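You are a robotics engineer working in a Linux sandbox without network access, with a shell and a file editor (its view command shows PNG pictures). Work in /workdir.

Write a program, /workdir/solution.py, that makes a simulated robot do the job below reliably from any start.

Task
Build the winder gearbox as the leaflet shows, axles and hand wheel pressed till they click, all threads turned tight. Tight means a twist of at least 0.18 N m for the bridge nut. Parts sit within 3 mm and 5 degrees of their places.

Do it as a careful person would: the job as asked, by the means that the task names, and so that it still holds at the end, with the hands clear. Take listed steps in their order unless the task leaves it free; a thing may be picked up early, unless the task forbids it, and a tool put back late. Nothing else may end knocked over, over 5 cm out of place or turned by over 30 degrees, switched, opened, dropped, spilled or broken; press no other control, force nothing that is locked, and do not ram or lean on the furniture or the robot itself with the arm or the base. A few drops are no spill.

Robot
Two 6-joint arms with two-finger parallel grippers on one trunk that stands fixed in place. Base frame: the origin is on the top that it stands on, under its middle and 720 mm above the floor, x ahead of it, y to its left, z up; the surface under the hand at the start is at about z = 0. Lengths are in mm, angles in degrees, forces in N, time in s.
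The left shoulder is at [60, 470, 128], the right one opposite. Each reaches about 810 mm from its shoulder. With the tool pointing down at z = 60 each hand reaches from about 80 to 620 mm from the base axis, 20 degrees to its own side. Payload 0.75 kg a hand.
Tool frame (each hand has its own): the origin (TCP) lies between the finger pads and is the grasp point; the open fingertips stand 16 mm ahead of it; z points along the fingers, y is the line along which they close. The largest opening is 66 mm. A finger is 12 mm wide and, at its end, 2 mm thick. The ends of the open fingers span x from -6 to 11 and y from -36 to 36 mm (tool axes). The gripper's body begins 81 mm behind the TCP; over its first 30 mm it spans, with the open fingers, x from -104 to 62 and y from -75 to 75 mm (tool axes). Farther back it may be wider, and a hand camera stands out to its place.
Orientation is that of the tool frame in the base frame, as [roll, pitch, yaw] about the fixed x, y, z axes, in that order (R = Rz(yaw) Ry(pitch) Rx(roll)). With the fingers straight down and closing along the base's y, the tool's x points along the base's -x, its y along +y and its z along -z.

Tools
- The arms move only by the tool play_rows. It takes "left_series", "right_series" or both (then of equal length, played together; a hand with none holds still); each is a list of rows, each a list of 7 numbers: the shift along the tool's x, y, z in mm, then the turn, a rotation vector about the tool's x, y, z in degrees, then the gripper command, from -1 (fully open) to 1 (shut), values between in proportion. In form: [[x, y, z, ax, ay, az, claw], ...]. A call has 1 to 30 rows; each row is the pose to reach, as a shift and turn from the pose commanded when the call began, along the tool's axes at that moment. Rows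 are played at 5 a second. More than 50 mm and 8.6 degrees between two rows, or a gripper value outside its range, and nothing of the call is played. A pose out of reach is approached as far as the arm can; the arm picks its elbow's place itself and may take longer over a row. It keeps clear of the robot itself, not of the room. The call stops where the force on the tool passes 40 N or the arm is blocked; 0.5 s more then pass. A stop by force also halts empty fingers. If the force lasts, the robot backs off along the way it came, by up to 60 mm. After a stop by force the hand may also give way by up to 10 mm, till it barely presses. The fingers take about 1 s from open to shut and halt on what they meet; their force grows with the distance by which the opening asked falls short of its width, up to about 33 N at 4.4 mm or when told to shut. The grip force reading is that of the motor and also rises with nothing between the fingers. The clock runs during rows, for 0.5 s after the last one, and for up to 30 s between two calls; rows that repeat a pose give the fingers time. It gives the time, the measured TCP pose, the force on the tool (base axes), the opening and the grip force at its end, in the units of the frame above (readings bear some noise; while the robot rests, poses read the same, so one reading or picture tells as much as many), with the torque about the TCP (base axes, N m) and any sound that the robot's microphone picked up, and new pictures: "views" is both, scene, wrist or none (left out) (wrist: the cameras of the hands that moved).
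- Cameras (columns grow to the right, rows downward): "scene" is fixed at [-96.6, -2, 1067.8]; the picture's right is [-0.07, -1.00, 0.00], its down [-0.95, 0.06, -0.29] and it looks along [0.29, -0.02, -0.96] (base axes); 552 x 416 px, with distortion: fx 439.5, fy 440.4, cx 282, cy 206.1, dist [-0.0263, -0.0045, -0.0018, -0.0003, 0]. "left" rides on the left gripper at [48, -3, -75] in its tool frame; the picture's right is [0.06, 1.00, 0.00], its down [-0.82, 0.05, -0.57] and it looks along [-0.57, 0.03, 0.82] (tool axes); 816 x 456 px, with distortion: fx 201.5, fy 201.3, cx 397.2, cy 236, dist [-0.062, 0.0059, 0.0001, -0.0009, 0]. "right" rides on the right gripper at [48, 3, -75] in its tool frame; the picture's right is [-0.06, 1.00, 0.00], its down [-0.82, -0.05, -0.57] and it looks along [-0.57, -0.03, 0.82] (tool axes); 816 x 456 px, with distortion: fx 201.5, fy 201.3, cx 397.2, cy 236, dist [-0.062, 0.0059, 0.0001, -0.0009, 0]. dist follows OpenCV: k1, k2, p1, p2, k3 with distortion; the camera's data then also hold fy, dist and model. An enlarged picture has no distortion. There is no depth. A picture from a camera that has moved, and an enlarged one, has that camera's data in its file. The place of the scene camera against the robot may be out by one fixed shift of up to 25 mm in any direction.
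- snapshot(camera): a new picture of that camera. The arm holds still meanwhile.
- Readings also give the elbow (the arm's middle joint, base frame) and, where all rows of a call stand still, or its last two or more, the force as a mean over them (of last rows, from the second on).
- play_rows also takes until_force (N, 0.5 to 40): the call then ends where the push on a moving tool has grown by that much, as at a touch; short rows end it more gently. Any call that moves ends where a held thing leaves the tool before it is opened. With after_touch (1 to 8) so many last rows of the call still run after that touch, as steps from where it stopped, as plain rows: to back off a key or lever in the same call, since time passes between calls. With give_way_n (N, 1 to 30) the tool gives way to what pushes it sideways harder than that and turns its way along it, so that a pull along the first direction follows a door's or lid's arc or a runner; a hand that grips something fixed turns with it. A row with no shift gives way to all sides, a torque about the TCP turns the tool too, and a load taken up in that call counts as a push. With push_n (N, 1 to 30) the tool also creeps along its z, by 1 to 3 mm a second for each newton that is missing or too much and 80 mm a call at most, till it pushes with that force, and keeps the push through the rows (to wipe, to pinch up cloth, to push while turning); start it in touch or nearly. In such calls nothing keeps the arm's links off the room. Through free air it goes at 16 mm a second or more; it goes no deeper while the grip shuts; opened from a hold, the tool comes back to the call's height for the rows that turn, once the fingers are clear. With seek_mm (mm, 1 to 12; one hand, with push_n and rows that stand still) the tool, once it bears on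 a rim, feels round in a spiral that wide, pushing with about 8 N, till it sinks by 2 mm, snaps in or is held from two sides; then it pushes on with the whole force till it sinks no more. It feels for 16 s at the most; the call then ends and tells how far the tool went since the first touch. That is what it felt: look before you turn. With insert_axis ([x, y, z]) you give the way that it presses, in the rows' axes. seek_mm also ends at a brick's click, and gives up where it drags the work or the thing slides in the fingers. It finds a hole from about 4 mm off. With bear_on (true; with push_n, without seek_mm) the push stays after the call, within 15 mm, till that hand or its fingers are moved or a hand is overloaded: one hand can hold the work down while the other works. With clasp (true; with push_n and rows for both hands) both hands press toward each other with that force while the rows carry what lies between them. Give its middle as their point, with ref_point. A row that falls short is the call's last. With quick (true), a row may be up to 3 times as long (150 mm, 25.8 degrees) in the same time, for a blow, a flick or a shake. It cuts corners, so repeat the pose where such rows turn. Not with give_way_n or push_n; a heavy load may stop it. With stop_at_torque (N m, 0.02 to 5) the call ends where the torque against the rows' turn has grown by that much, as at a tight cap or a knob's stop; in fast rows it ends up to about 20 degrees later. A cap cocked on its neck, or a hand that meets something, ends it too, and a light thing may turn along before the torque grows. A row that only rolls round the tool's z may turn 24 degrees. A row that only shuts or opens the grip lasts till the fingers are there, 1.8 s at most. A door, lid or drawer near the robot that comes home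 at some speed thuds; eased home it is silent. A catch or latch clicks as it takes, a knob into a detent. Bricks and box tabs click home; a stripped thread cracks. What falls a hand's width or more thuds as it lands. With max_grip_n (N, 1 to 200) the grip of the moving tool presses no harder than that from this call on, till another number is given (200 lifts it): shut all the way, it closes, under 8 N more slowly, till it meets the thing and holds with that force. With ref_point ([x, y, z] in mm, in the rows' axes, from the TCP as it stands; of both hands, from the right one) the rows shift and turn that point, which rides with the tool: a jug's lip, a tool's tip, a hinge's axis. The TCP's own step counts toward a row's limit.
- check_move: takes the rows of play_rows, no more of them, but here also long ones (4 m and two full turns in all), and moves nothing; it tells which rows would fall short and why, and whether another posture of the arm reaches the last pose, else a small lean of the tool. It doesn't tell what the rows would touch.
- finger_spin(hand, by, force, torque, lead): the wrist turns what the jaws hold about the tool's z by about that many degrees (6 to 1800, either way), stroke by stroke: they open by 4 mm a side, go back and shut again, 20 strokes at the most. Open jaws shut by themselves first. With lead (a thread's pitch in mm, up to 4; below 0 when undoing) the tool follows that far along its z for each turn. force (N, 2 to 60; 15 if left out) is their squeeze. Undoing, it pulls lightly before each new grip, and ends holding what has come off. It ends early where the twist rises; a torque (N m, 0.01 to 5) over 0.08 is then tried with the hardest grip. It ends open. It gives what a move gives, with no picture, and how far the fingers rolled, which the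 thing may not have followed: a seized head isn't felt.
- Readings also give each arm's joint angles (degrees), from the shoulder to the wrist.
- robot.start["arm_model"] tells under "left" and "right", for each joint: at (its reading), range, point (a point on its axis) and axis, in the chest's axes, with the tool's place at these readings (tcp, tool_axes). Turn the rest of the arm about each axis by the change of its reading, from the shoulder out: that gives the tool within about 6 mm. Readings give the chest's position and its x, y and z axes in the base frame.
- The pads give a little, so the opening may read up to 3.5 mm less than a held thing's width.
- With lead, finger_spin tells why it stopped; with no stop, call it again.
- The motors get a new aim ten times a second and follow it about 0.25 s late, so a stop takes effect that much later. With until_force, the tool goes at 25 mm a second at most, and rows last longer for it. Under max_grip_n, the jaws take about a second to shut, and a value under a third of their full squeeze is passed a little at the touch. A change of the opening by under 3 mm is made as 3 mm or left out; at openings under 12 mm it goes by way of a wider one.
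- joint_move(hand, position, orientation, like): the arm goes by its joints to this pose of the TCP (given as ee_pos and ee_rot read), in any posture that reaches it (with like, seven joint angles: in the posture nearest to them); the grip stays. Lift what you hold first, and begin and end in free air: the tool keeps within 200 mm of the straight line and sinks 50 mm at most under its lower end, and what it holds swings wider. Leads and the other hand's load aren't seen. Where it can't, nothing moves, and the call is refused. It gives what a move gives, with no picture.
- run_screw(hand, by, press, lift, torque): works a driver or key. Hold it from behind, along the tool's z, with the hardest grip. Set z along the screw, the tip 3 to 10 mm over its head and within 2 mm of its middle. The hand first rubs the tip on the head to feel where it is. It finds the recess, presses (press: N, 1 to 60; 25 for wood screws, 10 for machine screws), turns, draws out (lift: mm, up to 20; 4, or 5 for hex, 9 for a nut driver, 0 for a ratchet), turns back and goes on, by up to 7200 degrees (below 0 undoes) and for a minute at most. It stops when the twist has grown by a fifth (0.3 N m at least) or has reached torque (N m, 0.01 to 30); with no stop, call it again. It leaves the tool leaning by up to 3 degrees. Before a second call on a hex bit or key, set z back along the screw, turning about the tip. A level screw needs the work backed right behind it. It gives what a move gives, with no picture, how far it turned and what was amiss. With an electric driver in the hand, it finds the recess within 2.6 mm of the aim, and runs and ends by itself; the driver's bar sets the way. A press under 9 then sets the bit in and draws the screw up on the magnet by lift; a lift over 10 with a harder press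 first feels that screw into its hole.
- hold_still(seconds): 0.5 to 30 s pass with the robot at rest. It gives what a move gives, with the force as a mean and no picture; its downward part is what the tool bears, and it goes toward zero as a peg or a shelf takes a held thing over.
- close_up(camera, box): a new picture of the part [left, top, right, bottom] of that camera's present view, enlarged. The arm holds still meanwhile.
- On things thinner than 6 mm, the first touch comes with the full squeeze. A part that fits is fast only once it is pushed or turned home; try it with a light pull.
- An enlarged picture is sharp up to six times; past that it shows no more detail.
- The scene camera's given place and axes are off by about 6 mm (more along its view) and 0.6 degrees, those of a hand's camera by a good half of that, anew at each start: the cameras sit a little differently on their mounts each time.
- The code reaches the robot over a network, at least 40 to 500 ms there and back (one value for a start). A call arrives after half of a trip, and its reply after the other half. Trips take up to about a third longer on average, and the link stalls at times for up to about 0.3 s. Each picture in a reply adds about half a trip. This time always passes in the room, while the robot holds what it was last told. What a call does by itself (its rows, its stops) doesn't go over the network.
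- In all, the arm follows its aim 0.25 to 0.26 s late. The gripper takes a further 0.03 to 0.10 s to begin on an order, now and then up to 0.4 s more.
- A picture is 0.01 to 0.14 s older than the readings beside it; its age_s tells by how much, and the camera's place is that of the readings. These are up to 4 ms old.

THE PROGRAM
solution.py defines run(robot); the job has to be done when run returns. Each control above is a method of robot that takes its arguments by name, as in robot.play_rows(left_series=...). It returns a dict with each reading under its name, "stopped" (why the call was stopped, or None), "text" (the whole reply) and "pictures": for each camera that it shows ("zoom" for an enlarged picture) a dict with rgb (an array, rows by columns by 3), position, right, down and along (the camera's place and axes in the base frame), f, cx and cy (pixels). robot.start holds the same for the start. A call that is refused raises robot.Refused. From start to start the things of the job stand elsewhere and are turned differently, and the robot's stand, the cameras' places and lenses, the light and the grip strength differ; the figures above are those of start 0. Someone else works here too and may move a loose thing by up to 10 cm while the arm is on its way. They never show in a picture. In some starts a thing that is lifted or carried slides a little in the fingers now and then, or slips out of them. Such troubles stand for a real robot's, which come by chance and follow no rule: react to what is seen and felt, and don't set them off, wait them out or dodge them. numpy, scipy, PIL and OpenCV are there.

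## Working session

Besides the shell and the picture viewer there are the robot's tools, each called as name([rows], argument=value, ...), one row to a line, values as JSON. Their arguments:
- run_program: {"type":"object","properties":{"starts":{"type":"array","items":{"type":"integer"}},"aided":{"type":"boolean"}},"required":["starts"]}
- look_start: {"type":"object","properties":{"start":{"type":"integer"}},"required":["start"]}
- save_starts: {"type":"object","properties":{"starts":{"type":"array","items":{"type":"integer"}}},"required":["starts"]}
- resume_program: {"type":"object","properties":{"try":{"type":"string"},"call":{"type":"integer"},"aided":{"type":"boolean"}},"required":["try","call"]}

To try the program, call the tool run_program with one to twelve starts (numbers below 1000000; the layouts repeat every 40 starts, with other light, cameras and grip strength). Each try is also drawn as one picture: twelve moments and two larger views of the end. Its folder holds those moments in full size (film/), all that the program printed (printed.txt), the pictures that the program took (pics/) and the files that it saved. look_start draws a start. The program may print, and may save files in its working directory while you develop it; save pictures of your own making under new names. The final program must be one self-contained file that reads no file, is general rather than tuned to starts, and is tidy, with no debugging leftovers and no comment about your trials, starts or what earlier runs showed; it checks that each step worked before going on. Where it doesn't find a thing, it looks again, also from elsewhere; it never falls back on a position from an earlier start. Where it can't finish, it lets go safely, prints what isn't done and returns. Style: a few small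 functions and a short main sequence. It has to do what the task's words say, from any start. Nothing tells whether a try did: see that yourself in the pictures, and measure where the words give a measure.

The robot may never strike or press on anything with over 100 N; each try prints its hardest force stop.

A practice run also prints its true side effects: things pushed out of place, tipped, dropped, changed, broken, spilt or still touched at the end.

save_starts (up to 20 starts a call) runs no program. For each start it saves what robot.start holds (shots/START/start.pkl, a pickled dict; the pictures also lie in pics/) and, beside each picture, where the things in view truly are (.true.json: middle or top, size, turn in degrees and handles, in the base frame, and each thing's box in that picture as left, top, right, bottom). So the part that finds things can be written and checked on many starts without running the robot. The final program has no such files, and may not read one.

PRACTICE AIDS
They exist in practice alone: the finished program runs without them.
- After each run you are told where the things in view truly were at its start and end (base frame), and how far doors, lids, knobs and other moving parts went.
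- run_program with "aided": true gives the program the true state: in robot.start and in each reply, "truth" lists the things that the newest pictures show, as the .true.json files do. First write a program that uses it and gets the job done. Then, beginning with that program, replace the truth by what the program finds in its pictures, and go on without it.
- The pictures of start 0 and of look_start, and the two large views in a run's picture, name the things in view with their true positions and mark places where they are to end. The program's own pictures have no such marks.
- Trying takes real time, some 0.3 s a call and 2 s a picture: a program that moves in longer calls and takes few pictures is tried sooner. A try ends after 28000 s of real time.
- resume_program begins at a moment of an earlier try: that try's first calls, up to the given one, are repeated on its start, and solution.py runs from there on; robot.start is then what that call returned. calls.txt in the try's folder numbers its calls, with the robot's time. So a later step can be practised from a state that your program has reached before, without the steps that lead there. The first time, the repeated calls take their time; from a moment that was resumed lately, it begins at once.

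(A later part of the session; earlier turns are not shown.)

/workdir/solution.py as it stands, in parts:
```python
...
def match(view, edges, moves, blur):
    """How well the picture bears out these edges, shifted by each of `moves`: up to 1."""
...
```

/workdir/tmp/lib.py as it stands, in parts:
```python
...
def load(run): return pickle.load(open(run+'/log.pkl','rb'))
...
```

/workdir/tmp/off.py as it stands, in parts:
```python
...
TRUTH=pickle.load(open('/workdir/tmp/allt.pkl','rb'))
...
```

```bash
cd /workdir; cut -c1-200 runs/036_start1/out.txt | head -150; ls runs/036_start1 runs/036_start1/pics | head -150
```

```text
[5] rings 0.50
[7] rings 0.19
[9] rings -4.03
[11] rings 0.19
[13] rings 0.24
[16] rings 0.84
[19]   fit find_fingers 124 1.00 [ 0.58 -0.61 -0.07 -0.18]
[20] rings 0.58
[22] rings 0.69
[25] rings 0.23
[27] rings 0.77
[30] rings 0.82
[33]   fit find_fingers 124 1.00 [-0.32  0.27  3.34  0.16]
[34] rings 0.80
[36] rings 0.63
[39] rings 0.78
[41] rings 0.73
[44] rings 0.74
[44] calibrated 9 [-0.43 -0.27 -0.15 -2.6  -4.14 -1.17] [-2.07 -0.38  0.6   0.19  1.63 -1.97] [315.83 -35.77   0.    -0.    -0.   -92.65]
[44] ===== calibrated t 113.30
[66] found rack 0.60 [384.9  231.87   0.  ] -73.30
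[66] found bridge 0.71 [407.48 -20.79  12.  ] -91.70
[66] found double gear 0.33 [ 275.61 -295.52    0.  ] 3.75
[66] found double gear 0.23 [ 141.43 -144.6     0.  ] 26.25
[66] found double gear 0.21 [ 277.11 -408.12    0.  ] 18.75
[68]   fit locate 317 0.77 [ 0.16 -0.39  0.97  1.72]
[68] confirm True [ 275.86 -409.16    0.97]
[68] found output gear 0.38 [ 377.63 -254.84    0.  ] 3.75
[68] found hand wheel 0.50 [ 362.85 -466.78    0.  ] 0.00
[68] found input gear 0.37 [ 203.86 -315.24    0.  ] 15.00
[68] found pillar 0.57 [237.84 -29.15   0.  ] 0.00
[68] found pillar 0.52 [417.04 399.04   0.  ] 0.00
[68] found nut 0.64 [195.91 329.49   0.  ] 0.00
[68] found nut 0.56 [235.51 384.92   0.  ] 22.50
[68] found long spacer 0.70 [224.73  89.38   0.  ] 0.00
[71]   fit locate 192 0.68 [-0.78  0.76  4.08 -0.  ]
[71] confirm True [223.15  91.74   4.08]
[71] found medium spacer 0.63 [173.12 177.5    0.  ] 0.00
[73]   fit locate 180 0.79 [-0.53  1.03  4.12 -0.  ]
[73] confirm True [170.99 176.13   4.12]
[73] found short spacer 0.61 [254.5  287.02   0.  ] 0.00
[75]   fit locate 168 0.79 [-1.26  1.33  7.15  0.  ]
[75] confirm False [250.85 289.15   7.15]
[75] found short spacer 0.48 [247.   342.25   0.  ] 0.00
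[77]   fit locate 168 0.38 [ 0.76 -0.5  -4.76 -0.  ]
[77] confirm False [245.36 343.34  -4.76]
[77] found short spacer 0.44 [246.44 336.19   0.  ] 0.00
[79]   fit locate 168 0.35 [ 0.53 -0.41 -4.97  0.  ]
[79] confirm False [245.37 343.78  -4.97]
[79] found short spacer 0.34 [245.64 348.99   0.  ] 0.00
[81]   fit locate 169 0.39 [ 0.58 -0.41 -4.35 -0.  ]
[81] confirm True [245.42 343.78  -4.35]
[81] ===== Step(name='axle', x=72.7, z=6.0, entry=16.0) t 218.10
[81] move axle [363.06 304.66   6.  ] 0.94 left (0, 120, 120) False
[83]   fit locate 101 0.90 [ 0.33  0.28  0.08 -0.  ]
[85]   fit locate 100 0.90 [-0.07  0.23  0.18 -0.  ]
[87] gripped 4.60 [-1.73 -0.77 26.27]
[92]   fit see_held 107 0.71 [ 0.01  0.05 -0.01 -0.  ]
[92]   fit see_held 107 0.88 [-0.19  0.11  0.39 -0.02]
[92] held [0.64 0.76] [-0.27 -0.32  0.02] [-0.84  0.16 -0.39]
[92]   fit see_bed 305 0.96 [-0.1   0.27  0.18  0.11]
[93] off [-0.59 -0.62 -1.14]
[95] off [ 1.01 -1.22  4.14]
[97] off [ 0.73  0.54 -1.83]
[98] enter [ 0.95  1.09  8.06  0.16 -0.3 ] F [4.1, -6.6, 11.0] w 4.60
[100] off [ 0.63  1.37 -0.15]
[102] off [-0.51 -0.13 -0.04]
[103] enter [ 1.67 -1.    7.99  0.1  -0.01] F [2.1, -3.2, 10.5] w 4.60
[105] off [-0.38 -0.7  -0.19]
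[106] enter [-1.91  0.97  8.01  0.25 -0.19] F [3.3, -4.8, 10.1] w 4.60
[108] off [ 0.43 -1.75  2.65]
[110] off [ 0.57  0.93 -0.72]
[112] off [-0.8   1.32 -1.4 ]
[113] enter [ 2.72  1.37  7.45  0.03 -0.54] F [4.3, -7.4, 10.2] w 4.60
[115] off [ 0.23 -0.91  2.31]
[117] off [-0.41  1.22 -2.34]
[119] off [-1.1  -0.96 -0.01]
[120] enter [-0.89 -0.94  7.73  0.14 -0.2 ] F [1.0, -3.5, 9.9] w 4.60
[122] off [ 0.77  1.   -0.98]
[124] off [0.88 0.57 1.35]
[126] off [ 0.42 -0.65 -2.54]
[127] enter [ 0.99  1.97  7.15  0.06 -0.23] F [5.3, -7.1, 10.1] w 4.60
[129] off [-0.89 -0.01  1.52]
[131] off [-0.68  0.13  0.39]
[132] enter [ 1.68 -1.65  6.96  0.14 -0.29] F [4.2, -9.1, 9.3] w 4.60
[133] TROUBLE the axle does not go on
[156] found rack 0.41 [384.19 232.29   0.  ] -72.60
[156] found bridge 0.59 [407.75 -20.63  12.  ] -91.70
[156] found double gear 0.35 [ 276.5 -293.     0. ] 18.75
[156] found double gear 0.26 [ 141.3  -142.75    0.  ] 26.25
[156] found double gear 0.26 [ 277.74 -407.87    0.  ] 18.75
[156] found output gear 0.35 [ 377.78 -255.28    0.  ] 3.75
[156] found hand wheel 0.42 [ 363.14 -466.78    0.  ] 0.00
[156] found input gear 0.37 [ 201.21 -318.44    0.  ] 15.00
[156] found pillar 0.53 [238.25 -29.73   0.  ] 0.00
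[156] found pillar 0.25 [414.87 396.68   0.  ] 0.00
[156] found nut 0.46 [230.48 383.47   0.  ] 22.50
[156] found nut 0.41 [199.94 331.88   0.  ] 7.50
[156] found long spacer 0.66 [224.57  90.44   0.  ] 0.00
[158] heard: thud
[159]   fit locate 192 0.66 [-0.58  0.51  3.2  -0.  ]
[159] confirm True [223.19  91.76   3.2 ]
[159] found medium spacer 0.59 [172.04 174.49   0.  ] 0.00
[161]   fit locate 180 0.80 [-0.27  1.03  4.86 -0.01]
[161] confirm False [170.97 176.33   4.86]
[161] found medium spacer 0.40 [250.92 285.72   0.  ] 0.00
[163]   fit locate 180 0.67 [ 0.37 -0.57 -1.02  0.02]
[163] confirm True [250.49 289.15  -1.02]
[163] found short spacer 0.50 [169.92 177.41   0.  ] 0.00
[165]   fit locate 169 0.60 [-0.44  2.44  9.2   0.01]
[165] confirm False [171.08 175.04   9.2 ]
[165] found short spacer 0.50 [175.01 176.84   0.  ] 0.00
[167]   fit locate 169 0.58 [-0.83  2.47  9.53  0.01]
[167] confirm False [170.97 175.31   9.53]
[167] found short spacer 0.39 [247.22 342.64   0.  ] 0.00
[169]   fit locate 168 0.38 [ 0.65  0.02 -5.57 -0.  ]
[169] confirm False [245.46 343.46  -5.57]
[169] found short spacer 0.33 [250.22 337.91   0.  ] 0.00
[171]   fit locate 168 0.38 [ 0.65 -0.1  -4.75 -0.  ]
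[171] confirm False [245.27 343.41  -4.75]
[171] found short spacer 0.30 [248.72 404.84   0.  ] 0.00
[173]   fit locate 168 0.33 [ 0.01  0.69 -4.61 -0.01]
[173] confirm False [245.53 406.33  -4.61]
[173] found short spacer 0.21 [334.1  708.23   0.  ] 0.00
[175]   fit locate 168 0.19 [ 0.26  0.37 -1.51  0.  ]
[175] confirm False [334.1  708.23   0.  ]
[175] found short spacer 0.21 [231.46  79.42   0.  ] 0.00
[177]   fit locate 45 0.53 [-1.2   2.34 13.44 -0.  ]
[177] confirm False [224.66  89.77  13.44]
[177] found short spacer 0.20 [332.6  651.93   0.  ] 0.00
[179]   fit locate 168 0.20 [ 0.22  0.66 -2.01 -0.  ]
[179] confirm False [332.6  651.93   0.  ]
[179] ===== Step(name='axle', x=72.7, z=6.0, entry=16.0) t 434.50
[179] ===== held t 434.50
[181] TROUBLE the axle has slipped
[205] found rack 0.49 [387.21 231.31   0.  ] -72.60
[205] found bridge 0.51 [408.32 -20.12  12.  ] -91.70
[205] found double gear 0.36 [ 275.8  -294.98    0.  ] 3.75
[205] found double gear 0.24 [ 276.43 -408.83    0.  ] 3.75
[205] found double gear 0.21 [ 139.8  -144.78    0.  ] 26.25
[207]   fit locate 317 0.76 [-0.11 -0.02 -0.26  1.05]
[207] confirm True [ 140.54 -144.06   -0.26]
[207] found output gear 0.36 [ 376.91 -255.44    0.  ] 3.75
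[207] found hand wheel 0.24 [ 362.63 -466.78    0.  ] 0.00
[207] found input gear 0.33 [ 203.71 -318.44    0.  ] 7.50
[207] found pillar 0.54 [238.52 -27.83   0.  ] 0.00
[207] found pillar 0.41 [416.33 398.15   0.  ] 0.00
[207] found nut 0.61 [235.1  383.59   0.  ] 22.50
[207] found nut 0.59 [195.07 328.98   0.  ] 0.00
[207] found long spacer 0.69 [225.19  92.     0.  ] 0.00
runs/036_start1:
calls.txt
film
film.png
log.pkl
m019_find_fingers.jpg
m033_find_fingers.jpg
m068_locate.jpg
m071_locate.jpg
m073_locate.jpg
m075_locate.jpg
m077_locate.jpg
m079_locate.jpg
m081_locate.jpg
m083_locate.jpg
m085_locate.jpg
m092_see_bed.jpg
m092_see_held.jpg
m159_locate.jpg
m161_locate.jpg
m163_locate.jpg
m165_locate.jpg
m167_locate.jpg
m169_locate.jpg
m171_locate.jpg
m173_locate.jpg
m175_locate.jpg
m177_locate.jpg
m179_locate.jpg
m207_locate.jpg
m210_locate.jpg
m212_locate.jpg
m214_locate.jpg
m216_locate.jpg
m218_locate.jpg
m220_locate.jpg
m222_locate.jpg
m224_locate.jpg
m226_locate.jpg
m233_see_bed.jpg
m233_see_held.jpg
m241_locate.jpg
m243_locate.jpg
m250_see_bed.jpg
m250_see_held.jpg
m265_seated.jpg
m265_see_bed.jpg
m268_locate.jpg
m270_locate.jpg
m277_see_bed.jpg
m277_see_held.jpg
m292_seated.jpg
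m292_see_bed.jpg
m294_locate.jpg
m296_locate.jpg
m303_see_bed.jpg
m303_see_held.jpg
m315_seated.jpg
m315_see_bed.jpg
m317_locate.jpg
m319_locate.jpg
m326_see_bed.jpg
m326_see_held.jpg
m336_seated.jpg
m336_see_bed.jpg
m362_locate.jpg
m365_locate.jpg
m367_locate.jpg
m369_locate.jpg
m371_locate.jpg
m373_locate.jpg
out.txt
pics
printed.txt
s044.pkl
s081.pkl
s179.pkl
s222.pkl
s247.pkl
s265.pkl
s274.pkl
s292.pkl
s300.pkl
s315.pkl
s323.pkl
s336.pkl
s373.pkl
solution.py
views.pkl

runs/036_start1/pics:
000_left.json
000_left.png
000_right.json
000_right.png
000_scene.json
000_scene.png
006_zoom.json
006_zoom.png
009_zoom.json
009_zoom.png
011_zoom.json
011_zoom.png
014_zoom.json
014_zoom.png
016_zoom.json
016_zoom.png
021_zoom.json
021_zoom.png
025_zoom.json
025_zoom.png
026_zoom.json
026_zoom.png
029_zoom.json
029_zoom.png
033_zoom.json
033_zoom.png
036_zoom.json
036_zoom.png
040_zoom.json
040_zoom.png
044_zoom.json
044_zoom.png
046_zoom.json
046_zoom.png
049_zoom.json
049_zoom.png
053_zoom.json
053_zoom.png
056_zoom.json
056_zoom.png
060_zoom.json
060_zoom.png
064_zoom.json
064_zoom.png
067_zoom.json
067_zoom.png
069_zoom.json
069_zoom.png
072_zoom.json
072_zoom.png
074_zoom.json
074_zoom.png
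078_zoom.json
078_zoom.png
080_zoom.json
080_zoom.png
082_zoom.json
082_zoom.png
085_zoom.json
```

```bash
cd /workdir; cat tmp/tile.py; R=runs/036_start1; python3 tmp/tile.py 3 600 $R/m071_locate.jpg $R/m073_locate.jpg $R/m075_locate.jpg $R/m077_locate.jpg $R/m085_locate.jpg $R/m092_see_bed.jpg; cp tmp/a.png tmp/b.png; python3 tmp/tile.py 2 816 $R/m092_see_held.jpg $R/m092_see_bed.jpg; cat tmp/off.py; cat $R/printed.txt | head -30
```

```text
import sys,cv2,numpy as np
def tile(ims,cols,w=None,out='tmp/a.png',labels=None):
    w=w or ims[0].shape[1]
    ims=[cv2.resize(i,(w,int(i.shape[0]*w/i.shape[1])),interpolation=cv2.INTER_AREA if w<i.shape[1] else cv2.INTER_CUBIC) for i in ims]
    if labels:
        for i,l in zip(ims,labels): cv2.putText(i,str(l),(4,14),0,0.45,(0,255,255),1)
    rows=[]
    for r in range(0,len(ims),cols):
        row=ims[r:r+cols]; h=max(i.shape[0] for i in row)
        row=[np.pad(i,((0,h-i.shape[0]),(0,0),(0,0))) for i in row]+[np.zeros((h,w,3),np.uint8)]*(cols-len(row))
        rows.append(np.hstack(row))
    cv2.imwrite(out,np.vstack(rows))
if __name__=='__main__':
    cols,w=int(sys.argv[1]),int(sys.argv[2])
    tile([cv2.imread(f) for f in sys.argv[3:]],cols,w,labels=[f.split('/')[-1][:-4] for f in sys.argv[3:]])
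import sys,pickle,glob,time
for f in ('a_math','b_shapes','c_vision'): exec(open(f'/workdir/src/{f}.py').read())
sys.path.insert(0,'/workdir/tmp'); from tile import tile
np.set_printoptions(suppress=True, linewidth=200, precision=2)
def ee(r,n): return pose(r[n+'_ee_pos'],Rotation.from_euler('xyz',r[n+'_ee_rot'],degrees=True).as_rotvec(degrees=True))
def setfault(v,fault):
    v.tool=tool_at(v.q+fault[:6],v.side); v.T=v.tool@twist(fault[6:])@MOUNT[v.side]; v.fingers=Thing('fingers',v.tool,shape=Fingers(v.width))
def zooms(run,faults=None):
    L=pickle.load(open(f'/workdir/runs/{run}/log.pkl','rb')); out=[]
    for i,(n,k,r) in enumerate(L):
        if n=='close_up' and k['camera']!='scene':
            nm=k['camera']; side=1 if nm=='left' else -1
            v=View(r['pictures']['zoom'],None,None); v.side=side; v.i=i; v.q=joints_for(ee(last,nm),side); v.width=last[nm+'_gripper_width']; v.truth=r.get('truth')
            setfault(v,faults[side] if faults else np.zeros(12)); out.append(v)
        elif 'left_ee_pos' in r: last=r
    return out
def draw(v,pts,col=(0,0,255),im=None,gamma=.7):
    if im is None: im=(255*((v.rgb[...,::-1]-8)/255)**gamma).astype(np.uint8).copy()
    for u in v.pixels(pts[:,:3]): cv2.circle(im,(int(u[0]*8),int(u[1]*8)),7,col,-1,cv2.LINE_AA,3)
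    return im
TRUTH=pickle.load(open('/workdir/tmp/allt.pkl','rb'))
def views(run):
    V=pickle.load(open(f'/workdir/runs/{run}/views.pkl','rb')); F=sorted(glob.glob(f'/workdir/runs/{run}/pics/*zoom*.png'))[-len(V):]; out=[]
    for d,f in zip(V,F):
        v=View(dict(rgb=cv2.imread(f)[...,::-1],f=d['f'][0],fy=d['f'][1],cx=d['centre'][0],cy=d['centre'][1]),d['T'],Thing('fingers',d['tool'],shape=Fingers(d['width'])))
        v.__dict__.update({k:d[k] for k in ('n','who','side','q','state','truth','tool')}); v.file=f; out.append(v)
    return out
```

View /workdir/tmp/b.png

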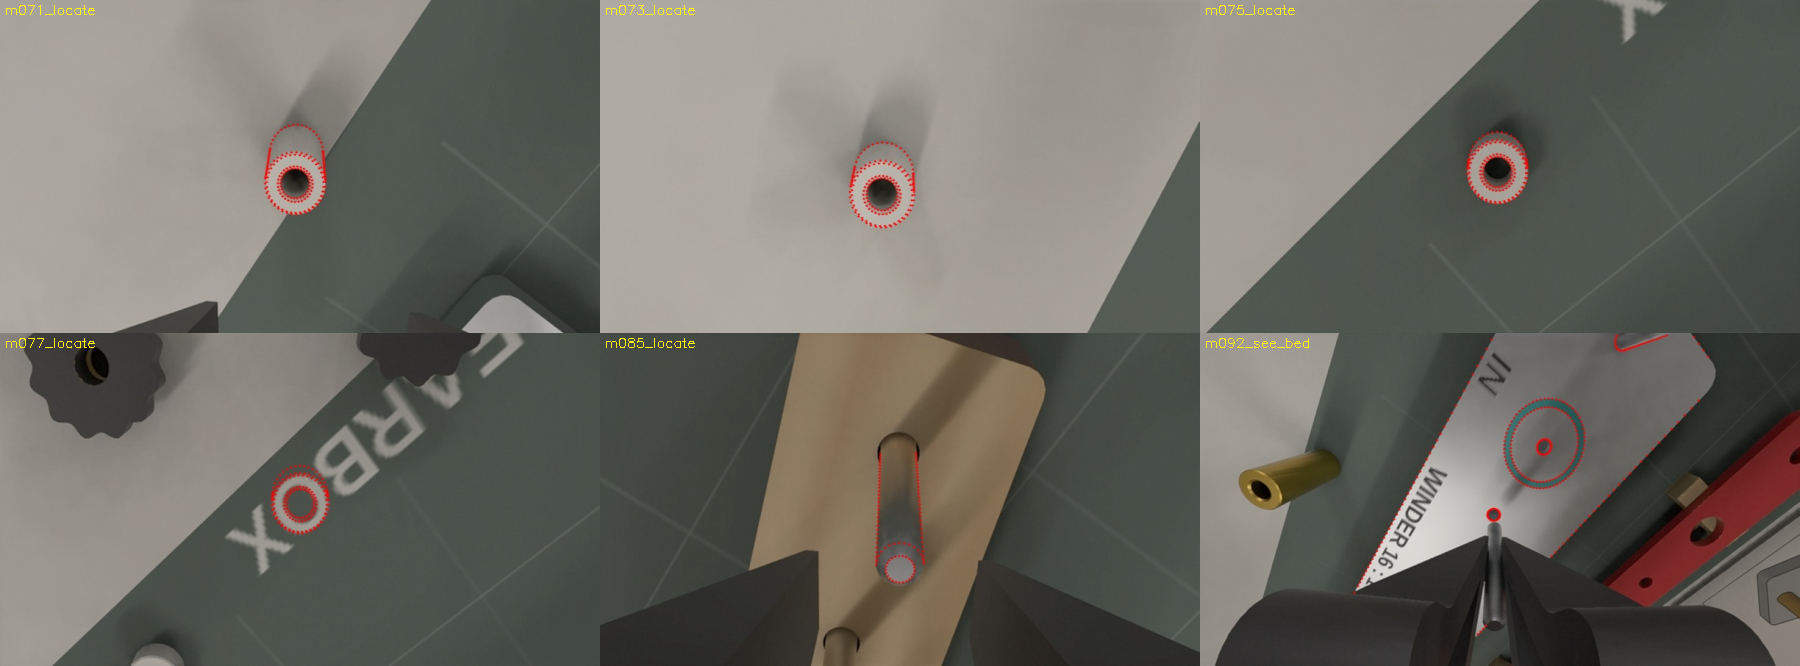

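View /workdir/tmp/a.png

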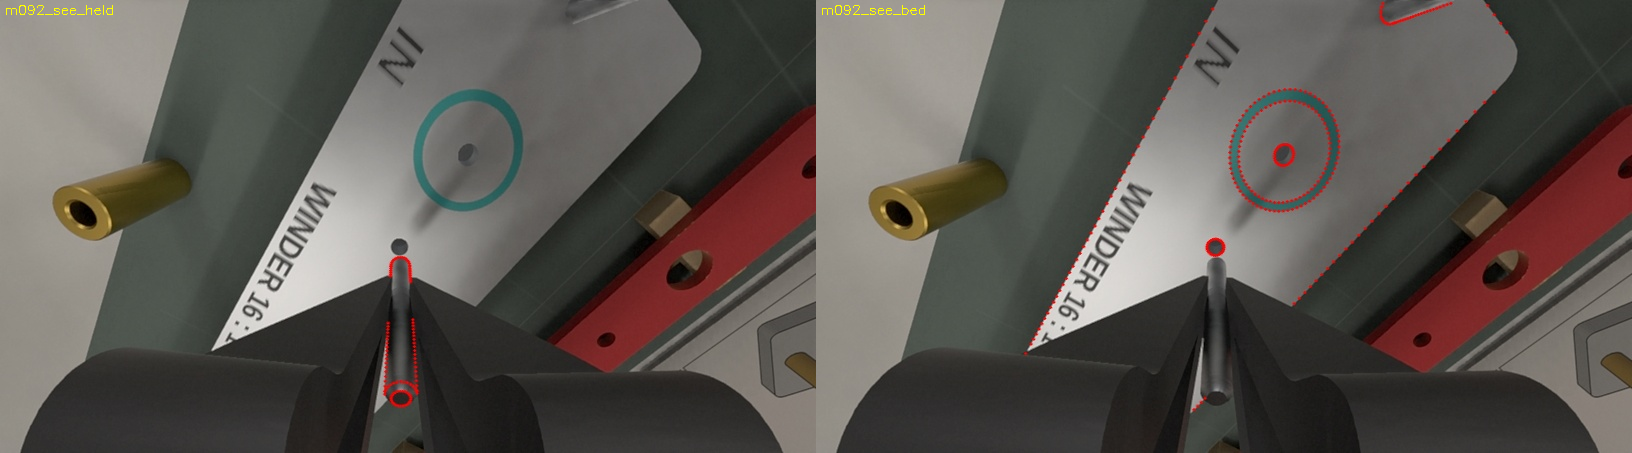

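```bash
cd /workdir; cat > tmp/t40.py <<'EOF'
exec(open('/workdir/tmp/off.py').read())
for s in (1,8,12,30):
    T=TRUTH[s]
    print(s,[(t['name'],t['centre'],t['size']) for t in (T.values() if isinstance(T,dict) else T) if 'spacer' in t['name'] or 'bed' in t['name']])
L=pickle.load(open('runs/036_start1/log.pkl','rb'))
for i in (92,98,103,106,113,120,127,132,133,134,140,150,157,158):
    n,k,r=L[i]; print(i,n,[(t['name'],t['centre'],t['tilt']) for t in r.get('truth') or [] if 'axle' in t['name'] or 'bed' in t['name']][:7], r.get('left_gripper_width'), r.get('left_finger_force'))
EOF
python3 tmp/t40.py; grep -n "spacer\|confirm" runs/036_start8/out.txt | head -20;  grep -n "spacer\|confirm" runs/036_start30/out.txt | head -12
```

```text
1 [('gearbox bed', [309.0, -28.0, 39.0], [260.0, 76.0, 78.0]), ('short spacer', [239.0, 295.0, 4.0], [13.0, 13.0, 9.0]), ('medium spacer', [159.0, 180.0, 9.0], [13.0, 13.0, 18.0]), ('long spacer', [214.0, 97.0, 13.0], [13.0, 13.0, 27.0])]
8 [('gearbox bed', [287.0, -13.0, 39.0], [260.0, 76.0, 78.0]), ('short spacer', [296.0, 424.0, 4.0], [13.0, 13.0, 9.0]), ('medium spacer', [287.0, 227.0, 9.0], [13.0, 13.0, 18.0]), ('long spacer', [324.0, 286.0, 13.0], [13.0, 13.0, 27.0])]
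12 [('gearbox bed', [203.0, 41.0, 39.0], [260.0, 76.0, 78.0]), ('short spacer', [227.0, 352.0, 4.0], [13.0, 13.0, 9.0]), ('medium spacer', [185.0, 319.0, 9.0], [13.0, 13.0, 18.0]), ('long spacer', [279.0, 286.0, 13.0], [13.0, 13.0, 27.0])]
30 [('gearbox bed', [297.0, -2.0, 39.0], [260.0, 76.0, 78.0]), ('short spacer', [227.0, 122.0, 4.0], [13.0, 13.0, 9.0]), ('medium spacer', [319.0, 167.0, 9.0], [13.0, 13.0, 18.0]), ('long spacer', [263.0, 184.0, 13.0], [13.0, 13.0, 27.0])]
92 close_up [('gearbox bed', [309.0, -28.0, 39.0], 0), ('gear axle', [309.0, 10.0, 66.0], 0), ('gear axle', [361.0, 278.0, 38.0], 0), ('gear axle', [373.0, 242.0, 38.0], 0), ('gear axle', [385.0, 206.0, 38.0], 0)] None None
98 play_rows [('gearbox bed', [309.0, -28.0, 39.0], 0), ('gear axle', [310.0, 9.0, 48.0], 3), ('gear axle', [361.0, 278.0, 38.0], 0), ('gear axle', [373.0, 242.0, 38.0], 0), ('gear axle', [385.0, 206.0, 38.0], 0)] 4.6 33.1
103 play_rows [('gearbox bed', [309.0, -28.0, 39.0], 0), ('gear axle', [308.0, 8.0, 48.0], 4), ('gear axle', [361.0, 278.0, 38.0], 0), ('gear axle', [373.0, 242.0, 38.0], 0), ('gear axle', [385.0, 206.0, 38.0], 0)] 4.6 32.8
106 play_rows [('gearbox bed', [309.0, -28.0, 39.0], 0), ('gear axle', [309.0, 11.0, 48.0], 4), ('gear axle', [361.0, 278.0, 38.0], 0), ('gear axle', [373.0, 242.0, 38.0], 0), ('gear axle', [385.0, 206.0, 38.0], 0)] 4.6 32.8
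113 play_rows [('gearbox bed', [309.0, -28.0, 39.0], 0), ('gear axle', [311.0, 8.0, 48.0], 8), ('gear axle', [361.0, 278.0, 38.0], 0), ('gear axle', [373.0, 242.0, 38.0], 0), ('gear axle', [385.0, 206.0, 38.0], 0)] 4.6 33.0
120 play_rows [('gearbox bed', [309.0, -28.0, 39.0], 0), ('gear axle', [308.0, 10.0, 48.0], 9), ('gear axle', [361.0, 278.0, 38.0], 0), ('gear axle', [373.0, 242.0, 38.0], 0), ('gear axle', [385.0, 206.0, 38.0], 0)] 4.6 33.6
127 play_rows [('gearbox bed', [309.0, -28.0, 39.0], 0), ('gear axle', [311.0, 9.0, 48.0], 11), ('gear axle', [361.0, 278.0, 38.0], 0), ('gear axle', [373.0, 242.0, 38.0], 0), ('gear axle', [385.0, 206.0, 38.0], 0)] 4.6 33.2
132 play_rows [('gearbox bed', [309.0, -28.0, 39.0], 0), ('gear axle', [308.0, 8.0, 48.0], 12), ('gear axle', [361.0, 278.0, 38.0], 0), ('gear axle', [373.0, 242.0, 38.0], 0), ('gear axle', [385.0, 206.0, 38.0], 0)] 4.6 33.0
133 play_rows [('gearbox bed', [309.0, -28.0, 39.0], 0), ('gear axle', [308.0, 9.0, 69.0], 12), ('gear axle', [361.0, 278.0, 38.0], 0), ('gear axle', [373.0, 242.0, 38.0], 0), ('gear axle', [385.0, 206.0, 38.0], 0)] 4.6 33.0
134 play_rows [('gearbox bed', [309.0, -28.0, 39.0], 0), ('gear axle', [307.0, 10.0, 164.0], 12), ('gear axle', [361.0, 278.0, 38.0], 0), ('gear axle', [373.0, 242.0, 38.0], 0), ('gear axle', [385.0, 206.0, 38.0], 0)] 4.6 33.7
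140 play_rows [('gearbox bed', [309.0, -28.0, 39.0], 0), ('gear axle', [120.0, 292.0, 267.0], 13), ('gear axle', [361.0, 278.0, 38.0], 0), ('gear axle', [373.0, 242.0, 38.0], 0), ('gear axle', [385.0, 206.0, 38.0], 0)] 4.6 33.0
150 close_up [('gearbox bed', [309.0, -28.0, 39.0], 0), ('gear axle', [233.0, 478.0, 224.0], 11), ('gear axle', [361.0, 278.0, 38.0], 0), ('gear axle', [373.0, 242.0, 38.0], 0), ('gear axle', [385.0, 206.0, 38.0], 0)] None None
157 play_rows [('gearbox bed', [309.0, -28.0, 39.0], 0), ('gear axle', [232.0, 478.0, 224.0], 11), ('gear axle', [361.0, 278.0, 38.0], 0), ('gear axle', [373.0, 242.0, 38.0], 0), ('gear axle', [385.0, 206.0, 38.0], 0)] 4.6 33.1
158 play_rows [('gearbox bed', [309.0, -28.0, 39.0], 0), ('gear axle', [294.0, 475.0, 3.0], 90), ('gear axle', [361.0, 278.0, 38.0], 0), ('gear axle', [373.0, 242.0, 38.0], 0), ('gear axle', [385.0, 206.0, 38.0], 0)] 24.6 0.0
28:[54] found long spacer 0.70 [322.04 287.65   0.  ] 0.00
30:[57] confirm False [322.29 289.17   6.07]
31:[57] found long spacer 0.35 [286.23 230.34   0.  ] 0.00
33:[59] confirm True [286.06 229.78  -1.34]
34:[59] found medium spacer 0.53 [322.96 288.13   0.  ] 0.00
36:[61] confirm True [323.55 286.26   1.46]
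37:[61] found short spacer 0.71 [293.11 425.76   0.  ] 0.00
39:[63] confirm False [292.97 427.06   6.63]
40:[63] found short spacer 0.46 [229.99 349.62   0.  ] 0.00
42:[65] confirm False [229.82 350.83  -5.98]
43:[65] found short spacer 0.46 [226.87 347.96   0.  ] 0.00
45:[67] confirm False [229.93 350.74  -5.6 ]
46:[67] found short spacer 0.42 [230.11 353.76   0.  ] 0.00
48:[69] confirm False [229.56 350.85  -5.28]
49:[69] found short spacer 0.41 [231.18 344.86   0.  ] 0.00
51:[71] confirm False [229.59 350.82  -5.81]
52:[71] found short spacer 0.35 [226.66 343.11   0.  ] 0.00
54:[73] confirm False [229.5  350.74  -5.53]
55:[73] found short spacer 0.33 [229.29 412.62   0.  ] 0.00
57:[75] confirm False [229.13 415.25  -4.6 ]
28:[54] found long spacer 0.78 [262.3  183.09   0.  ] 0.00
30:[57] confirm False [260.2  183.35   6.77]
31:[57] found long spacer 0.32 [315.02 164.32   0.  ] 0.00
33:[59] confirm True [316.47 166.68  -2.01]
34:[59] found medium spacer 0.57 [260.27 184.47   0.  ] 0.00
36:[61] confirm False [262.75 182.51   5.31]
37:[61] found medium spacer 0.52 [265.12 187.02   0.  ] 0.00
39:[63] confirm False [261.82 182.62  10.47]
40:[63] found medium spacer 0.50 [262.31 180.11   0.  ] 0.00
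42:[65] confirm False [262.65 182.36   5.19]
43:[65] found medium spacer 0.40 [220.22 121.72   0.  ] 0.00
45:[67] confirm True [223.27 122.14  -0.89]
```

```bash
cd /workdir; grep -l seek_mm runs/*/solution.py | head; cat > tmp/brief.py <<'EOF'
import sys,glob,re
for d in sorted(glob.glob(f'/workdir/runs/{sys.argv[1]}*')):
    try: L=open(d+'/out.txt').read().split('\n')
    except: print(d,'no out'); continue
    o=[]; last=''
    for l in L:
        m=re.match(r'\[(\d+)\] (.*)',l)
        if not m: 
            if l.strip(): last=l.strip()[:120]
            continue
        n,t=m.groups()
        if t.startswith('====='):
            k=re.match(r"===== Step\(name='(.*?)', x=(?:np.float64\()?(-?\d+)",t)
            if k: o.append(' |%s:%s%s'%(n,''.join(w[0] for w in k.group(1).split()).upper(),k.group(2)))
            elif 'click' in t: o.append(' |%s:click'%n)
            elif 'end' in t: o.append(' END@%s %s %s'%(n,t.split()[-1],last))
        elif t.startswith('enter'): o.append('.')
        elif t.startswith('heard'): o.append(' '+t[7:])
        elif t.startswith('press'): o.append(' P%d'%float(re.search(r'-?[\d.]+',t).group()))
        elif t.startswith('move') and t.endswith('False'): o.append(' relay')
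        elif re.match(r'-?\d+ \[',t): o.append('~')
        elif t.startswith(('TROUBLE','STOP','REFUSED','DONE')) and 'torque' not in t: o.append('\n   <%s %s>'%(n,t[:100]))
    print(d[14:],''.join(o))
EOF
python3 tmp/brief.py 036; grep -h "enter\|\] off" runs/036_start{8,30}/out.txt | cut -c1-120 | head -70; sed -n '/^\[127\]/,/^\[178\]/p' runs/036_start12/out.txt | cut -c1-140 | head -30
```

```text
runs/012_start0/solution.py
036_start1  |81:A72 relay.......
   <133 TROUBLE the axle does not go on> thud |179:A72
   <181 TROUBLE the axle has slipped> |222:A72 relay.. snap |265:A36. snap |292:A0. snap |315:A-36. snap |336:A-72
   <336 TROUBLE the axle is not to be seen> |373:A-72
   <373 TROUBLE the axle is not to be seen> END@373 857.90 <run_path>.Trouble: the axle is not to be seen
036_start12  |81:A72. snap |106:A36. snap |127:A0.......
   <177 TROUBLE the axle does not go on> thud, thud |227:A0
   <229 TROUBLE the axle has slipped> |270:A0. snap |295:A-36. snap |330:A-72
   <330 TROUBLE the axle is not to be seen> |371:A-72
   <371 TROUBLE the axle is not to be seen> END@371 716.10 <run_path>.Trouble: the axle is not to be seen
036_start30  |79:A72. snap |101:A36. snap |121:A0. snap |151:A-36. snap |175:A-72. snap |200:SS0
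   <206 TROUBLE the fingers missed the short spacer> |249:SS0
   <255 TROUBLE the fingers missed the short spacer> |310:SS0
   <316 TROUBLE the fingers missed the short spacer> |357:SS0
   <363 TROUBLE the fingers missed the short spacer> END@363 691.20 <run_path>.Trouble: the fingers missed the short spacer
036_start8  |77:A72. snap |99:A36. snap |121:A0. snap |141:A-36. snap |161:A-72. snap |183:SS0
   <187 TROUBLE the short spacer is not where it was> |235:SS0.
   <255 TROUBLE the short spacer is stuck above its seat> |286:SS0
   <293 TROUBLE the fingers missed the short spacer> |325:SS0 pop
   <332 TROUBLE the fingers missed the short spacer> END@332 749.00 <run_path>.Trouble: the fingers missed the short spacer
[89] off [-0.12  0.03  0.86]
[90] enter [ 0.61  0.51  1.27  0.01 -0.06] F [-3.4, 7.8, 1.5] w 4.60
[111] off [ 0.5  -0.74  2.57]
[113] off [-0.6  -0.12 -1.09]
[114] enter [ 0.1   0.1   3.01 -0.02  0.02] F [0.3, -2.6, 3.7] w 4.60
[133] off [-0.59 -0.18  0.25]
[134] enter [-0.21  0.33  2.44  0.03 -0.08] F [-0.3, -0.5, 3.1] w 4.60
[153] off [-0.68 -0.04 -0.33]
[154] enter [-0.05  0.09  3.58 -0.12 -0.14] F [-0.4, -1.5, 3.5] w 4.60
[173] off [-0.12 -0.48 -0.39]
[174] enter [-0.47 -0.89  2.84 -0.24  0.11] F [0.9, -2.1, 4.7] w 4.60
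[247] off [ 1.24  0.49 -2.69]
[249] off [0.4  0.61 0.01]
[250] enter [ 0.16  0.94 50.41  0.06 -0.09] F [1.8, -1.5, 3.5] w 11.60
[91] off [ 1.77  1.46 -2.71]
[93] off [ 0.15 -0.61  1.96]
[94] enter [ 0.14 -0.04  5.29 -0.06  0.09] F [1.2, -0.8, 3.4] w 4.50
[113] off [0.13 0.16 0.4 ]
[114] enter [ 0.17 -0.04  4.16 -0.04 -0.04] F [0.1, -1.5, 3.4] w 4.50
[133] off [-0.42  0.1   1.04]
[134] enter [ 0.44  0.4   2.55  0.13 -0.16] F [-5.0, 9.9, 2.0] w 4.50
[163] off [-0.17 -1.34  0.07]
[165] off [-0.55  0.4  -0.9 ]
[166] enter [ 0.09 -0.01  2.88  0.23 -0.25] F [-1.1, -0.8, 3.8] w 4.50
[187] off [ 0.57  0.77 -0.01]
[189] off [ 0.72 -0.35  0.5 ]
[191] off [-0.06  0.65  0.92]
[192] enter [-0.03  0.29  2.58  0.08 -0.04] F [-0.1, 0.7, 4.8] w 4.50
[127]   fit see_bed 501 0.83 [-0.26  0.05 -0.05 -0.  ]
[127] seated 0.77 0.50
[127] ===== Step(name='axle', x=0.0, z=6.0, entry=16.0) t 253.10
[127] move axle [331.3  305.04   6.  ] 0.09 left (0, 120, 90) True
[129]   fit locate 101 0.86 [ 0.72 -0.   -0.2  -0.02]
[131]   fit locate 101 0.90 [-0.18  0.15 -0.16  0.01]
[133] gripped 4.60 [ 0.53  0.11 25.27]
[135] ===== held t 265.90
[138]   fit see_held 113 0.82 [-0.17 -0.11  0.02 -0.  ]
[138]   fit see_held 113 0.89 [0.6  0.36 0.53 0.01]
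[138] held [0.72 0.6 ] [0.02 0.03 0.  ] [-0.2   0.01 -0.02]
[138]   fit see_bed 204 0.81 [ 0.18 -0.13 -0.03  0.03]
[139] off [0.54 1.62 0.95]
[141] off [ 0.06  0.01 -0.53]
[142] enter [-0.49 -0.47  8.49 -0.04 -0.05] F [-1.2, 1.1, 11.4] w 4.60
[144] off [-0.39  1.24 -0.53]
[146] off [-0.51  0.64 -0.97]
[148] off [-0.05 -1.51  1.56]
[149] enter [-3.93 -2.07  9.65 -0.29  0.38] F [-0.6, 0.3, 13.2] w 4.60
[151] off [ 0.55 -0.53  1.27]
[152] enter [-2.59 -2.24  8.64 -0.61  0.55] F [2.1, -3.9, 12.1] w 4.60
[154] off [-0.65  0.56 -0.32]
[156] off [ 1.61  0.8  -2.08]
[158] off [-1.51 -1.07 -1.21]
[159] enter [-3.24 -1.7   8.36 -0.15  0.35] F [-1.0, -3.4, 10.0] w 4.60
[161] off [ 0.9  -0.83  2.26]
[163] off [ 0.35 -1.49  0.36]
[165] off [-0.91  0.18 -1.47]
[166] enter [-0.28  2.48  8.17 -0.01  0.09] F [-1.8, 5.2, 9.2] w 4.60
[168] off [-0.24 -0.1   0.39]
```

```bash
cd /workdir; grep -n -B12 -A12 seek_mm runs/012_start0/solution.py | tail -60 | cut -c1-200; cat runs/012_start0/out.txt 2>/dev/null | cut -c1-260| tail -20 || tail -20 runs/012_start0/printed.txt
```

```text
388-    P('settle', i, T[:3, 3] - A.tool[:3, 3], untwist(inv(A.tool) @ T)[3:])
389-def raw(A, rows, **k):
390-    return A.rb.play_rows(**{A.name + '_series': [[*r, A.grip] for r in rows]}, views='none', **k)
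391-def store(arms, **k): return dict(faults={s: a.fault for s, a in arms.items()}, cmd={s: a.cmd for s, a in arms.items()}, grip={s: a.grip for s, a in arms.items()}, **k)
392-def restore(arms, run):
393-    st = pickle.load(open(f'/workdir/runs/{run}/state.pkl', 'rb'))
394-    for s, a in arms.items(): a.fault, a.cmd, a.grip = st['faults'][s], st['cmd'][s], st['grip'][s]
395-    return st
396-def run(robot):
397-    rb=Rec(robot); arms={1:Arm(rb,1),-1:Arm(rb,-1)}; st=restore(arms,'011_start0'); B=st['B']; L=arms[1]; H,B1=st['H'],st['B1']
398-    tip=lambda: P('tip',carry(inv(B1)@L.tool@H,[(0,0,0),(0,0,64)]).ravel())
399-    try:
400:        raw(L,[[0]*6]*3,push_n=10,seek_mm=5); say(L,'seek10'); tip(); v=L.look_at(box(L.tool@H,10,64))
401-        raw(L,[[0]*6]*5); say(L,'still'); tip()
402-        raw(L,[[0]*6]*10,push_n=20); say(L,'push20'); tip()
403-        raw(L,[[0]*6]*10,push_n=30); say(L,'push30'); tip(); v=L.look_at(box(L.tool@H,10,64))
404-        raw(L,[[0]*6]*5); say(L,'still'); tip()
405-        for i in range(4): raw(L,[[0,0,3,0,0,0],[0,0,6,0,0,0],[0,0,6,0,0,0]]); say(L,'down'); tip()
406-    finally: save(**{**st,**store(arms)})
[1] seek10 t 135.0 at [204.7   36.76  70.45] F [-6.6, 9.0, 9.6] M [0.04, 0.03, 0.05] w 4.6 32.8 | None ["left joints allow a turn about the tool's z of: [170.0, -170.0]", 'the left tool went since the first touch: [0.6, -0.9, -3.1]']
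[1] tip [ 4.98  2.62 -6.8   6.19  4.16 57.17]
[3] still t 137.6 at [204.9   36.56  70.45] F [-5.1, 7.9, 10.0] M [0.01, 0.07, 0.04] w 4.6 32.9 | None ["left joints allow a turn about the tool's z of: [170.0, -170.0]"]
[3] tip [ 5.13  2.85 -6.81  6.35  4.39 57.16]
[4] push20 t 140.5 at [208.76  23.19  64.69] F [-2.9, -2.3, 18.7] M [0.24, 0.11, 0.02] w 4.8 33.1 | None ["left joints allow a turn about the tool's z of: [170.0, -170.0]"]
[4] tip [ 20.61  11.05 -12.39  18.55  10.88  51.57]
[5] push30 t 143.5 at [210.52  21.3   30.55] F [-3.0, 0.1, 33.7] M [1.04, 0.26, -0.01] w 4.8 33.3 | None ["left joints allow a turn about the tool's z of: [170.0, -170.0]"]
[5] tip [ 21.03  12.97 -46.61  19.68  13.13  17.37]
[7] still t 146.0 at [210.52  21.3   30.63] F [-2.8, 2.0, 34.4] M [0.96, 0.25, 0.03] w 4.6 32.9 | None ["left joints allow a turn about the tool's z of: [170.0, -170.0]"]
[7] tip [ 21.13  13.02 -46.52  19.69  13.12  17.46]
[8] down t 147.5 at [210.94  21.09  31.04] F [0.8, -3.5, 1.2] M [0.2, -0.03, 0.02] w 4.6 33.1 | stopped in row 3 (left hand): the force on the tool passed its limit at 43 N (the readings are from after the stop); the commanded pose is now the measured one ["le
[8] tip [ 21.19  13.57 -46.12  19.81  13.57  17.87]
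[9] down t 149.0 at [211.11  19.58  31.02] F [-0.2, 0.3, 8.1] M [0.4, 0.06, -0.01] w 4.6 33.3 | None ["left joints allow a turn about the tool's z of: [170.0, -170.0]", 'stops so far: 1, the hardest at 43 N']
[9] tip [ 23.17  14.23 -46.09  21.25  14.05  17.88]
[10] down t 150.6 at [211.79  17.65  30.99] F [-1.3, 2.1, 14.7] M [0.57, 0.12, -0.04] w 4.6 33.5 | None ["left joints allow a turn about the tool's z of: [170.0, -170.0]", 'stops so far: 1, the hardest at 43 N']
[10] tip [ 25.5   15.6  -46.07  22.99  15.09  17.88]
[11] down t 152.1 at [212.56  15.33  30.73] F [-2.8, 8.1, 17.2] M [0.62, 0.11, 0.0] w 4.6 32.7 | None ["left joints allow a turn about the tool's z of: [170.0, -170.0]", 'stops so far: 1, the hardest at 43 N']
[11] tip [ 28.29  17.2  -46.25  25.1   16.31  17.66]
```

```bash
cd /workdir; cat > tmp/t41.py <<'EOF'
exec(open('/workdir/tmp/off.py').read())
L=pickle.load(open('runs/036_start12/log.pkl','rb'))
for i in (138,139,141,142,143,144,146,148,149,152,159,166,176):
    n,k,r=L[i]; print(i,n,[(t['name'][-4:],t['centre'],t['tilt'],t['yaw']) for t in r.get('truth') or [] if ('axle' in t['name'] and t['centre'][2]>39) or 'bed' in t['name']][:7], r.get('left_ee_pos'), r.get('left_joint angles'))
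EOF
python3 tmp/t41.py;  R=runs/036_start12; python3 tmp/tile.py 2 816 $R/m138_see_held.jpg $R/m138_see_bed.jpg
```

```text
138 close_up [(' bed', [203.0, 41.0, 39.0], 0, -93.0), ('axle', [205.0, 44.0, 66.0], 0, -120.0)] None None
139 play_rows [(' bed', [203.0, 41.0, 39.0], 0, -93.0), ('axle', [203.0, 43.0, 54.0], 0, -121.0)] [200.8, 38.3, 64.4] [71.4, 23.9, 0.0, 88.5, 1.3, 67.4, -18.1]
141 play_rows [(' bed', [203.0, 41.0, 39.0], 0, -93.0), ('axle', [203.0, 41.0, 52.0], 0, -121.0)] [200.3, 36.7, 62.9] [71.6, 24.1, 0.0, 88.4, 1.1, 67.1, -17.8]
142 play_rows [(' bed', [203.0, 41.0, 39.0], 0, -93.0), ('axle', [203.0, 41.0, 46.0], 1, -121.0)] [200.4, 36.0, 56.9] [71.6, 24.8, 0.0, 88.6, 1.1, 66.4, -18.1]
143 play_rows [(' bed', [203.0, 41.0, 39.0], 0, -93.0), ('axle', [202.0, 42.0, 68.0], 0, -121.0)] [199.5, 37.4, 78.7] [71.6, 22.9, 0.0, 87.1, 1.3, 69.7, -18.1]
144 play_rows [(' bed', [203.0, 41.0, 39.0], 0, -93.0), ('axle', [202.0, 41.0, 52.0], 0, -121.0)] [199.8, 36.2, 62.9] [71.6, 24.3, 0.0, 88.1, 1.3, 67.4, -18.1]
146 play_rows [(' bed', [203.0, 41.0, 39.0], 0, -93.0), ('axle', [202.0, 40.0, 52.0], 1, -121.0)] [199.6, 35.5, 62.4] [71.8, 24.6, 0.0, 87.7, 1.0, 67.8, -17.5]
148 play_rows [(' bed', [203.0, 41.0, 39.0], 0, -93.0), ('axle', [203.0, 38.0, 54.0], 0, -121.0)] [200.1, 33.5, 65.0] [71.7, 24.6, 0.0, 87.3, 1.2, 67.9, -18.2]
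149 play_rows [(' bed', [203.0, 41.0, 39.0], 0, -93.0), ('axle', [203.0, 37.0, 48.0], 4, -121.0)] [200.1, 32.6, 58.1] [71.7, 24.9, 0.0, 88.1, 1.3, 66.2, -18.1]
152 play_rows [(' bed', [203.0, 41.0, 39.0], 0, -93.0), ('axle', [204.0, 38.0, 47.0], 11, -121.0)] [200.8, 33.9, 57.1] [71.6, 24.7, 0.0, 88.7, 1.2, 65.6, -18.0]
159 play_rows [(' bed', [203.0, 41.0, 39.0], 0, -93.0), ('axle', [203.0, 38.0, 47.0], 14, -121.0)] [200.2, 33.3, 56.8] [71.7, 25.1, 0.0, 88.1, 1.3, 66.2, -18.3]
166 play_rows [(' bed', [203.0, 41.0, 39.0], 0, -93.0), ('axle', [200.0, 42.0, 47.0], 16, -121.0)] [198.0, 37.7, 56.6] [71.8, 24.3, 0.0, 89.4, 1.2, 66.0, -18.0]
176 play_rows [(' bed', [203.0, 41.0, 39.0], 0, -93.0), ('axle', [202.0, 38.0, 47.0], 20, -121.0)] [199.8, 33.8, 55.9] [71.8, 25.1, 0.0, 88.2, 1.1, 66.3, -17.9]
```

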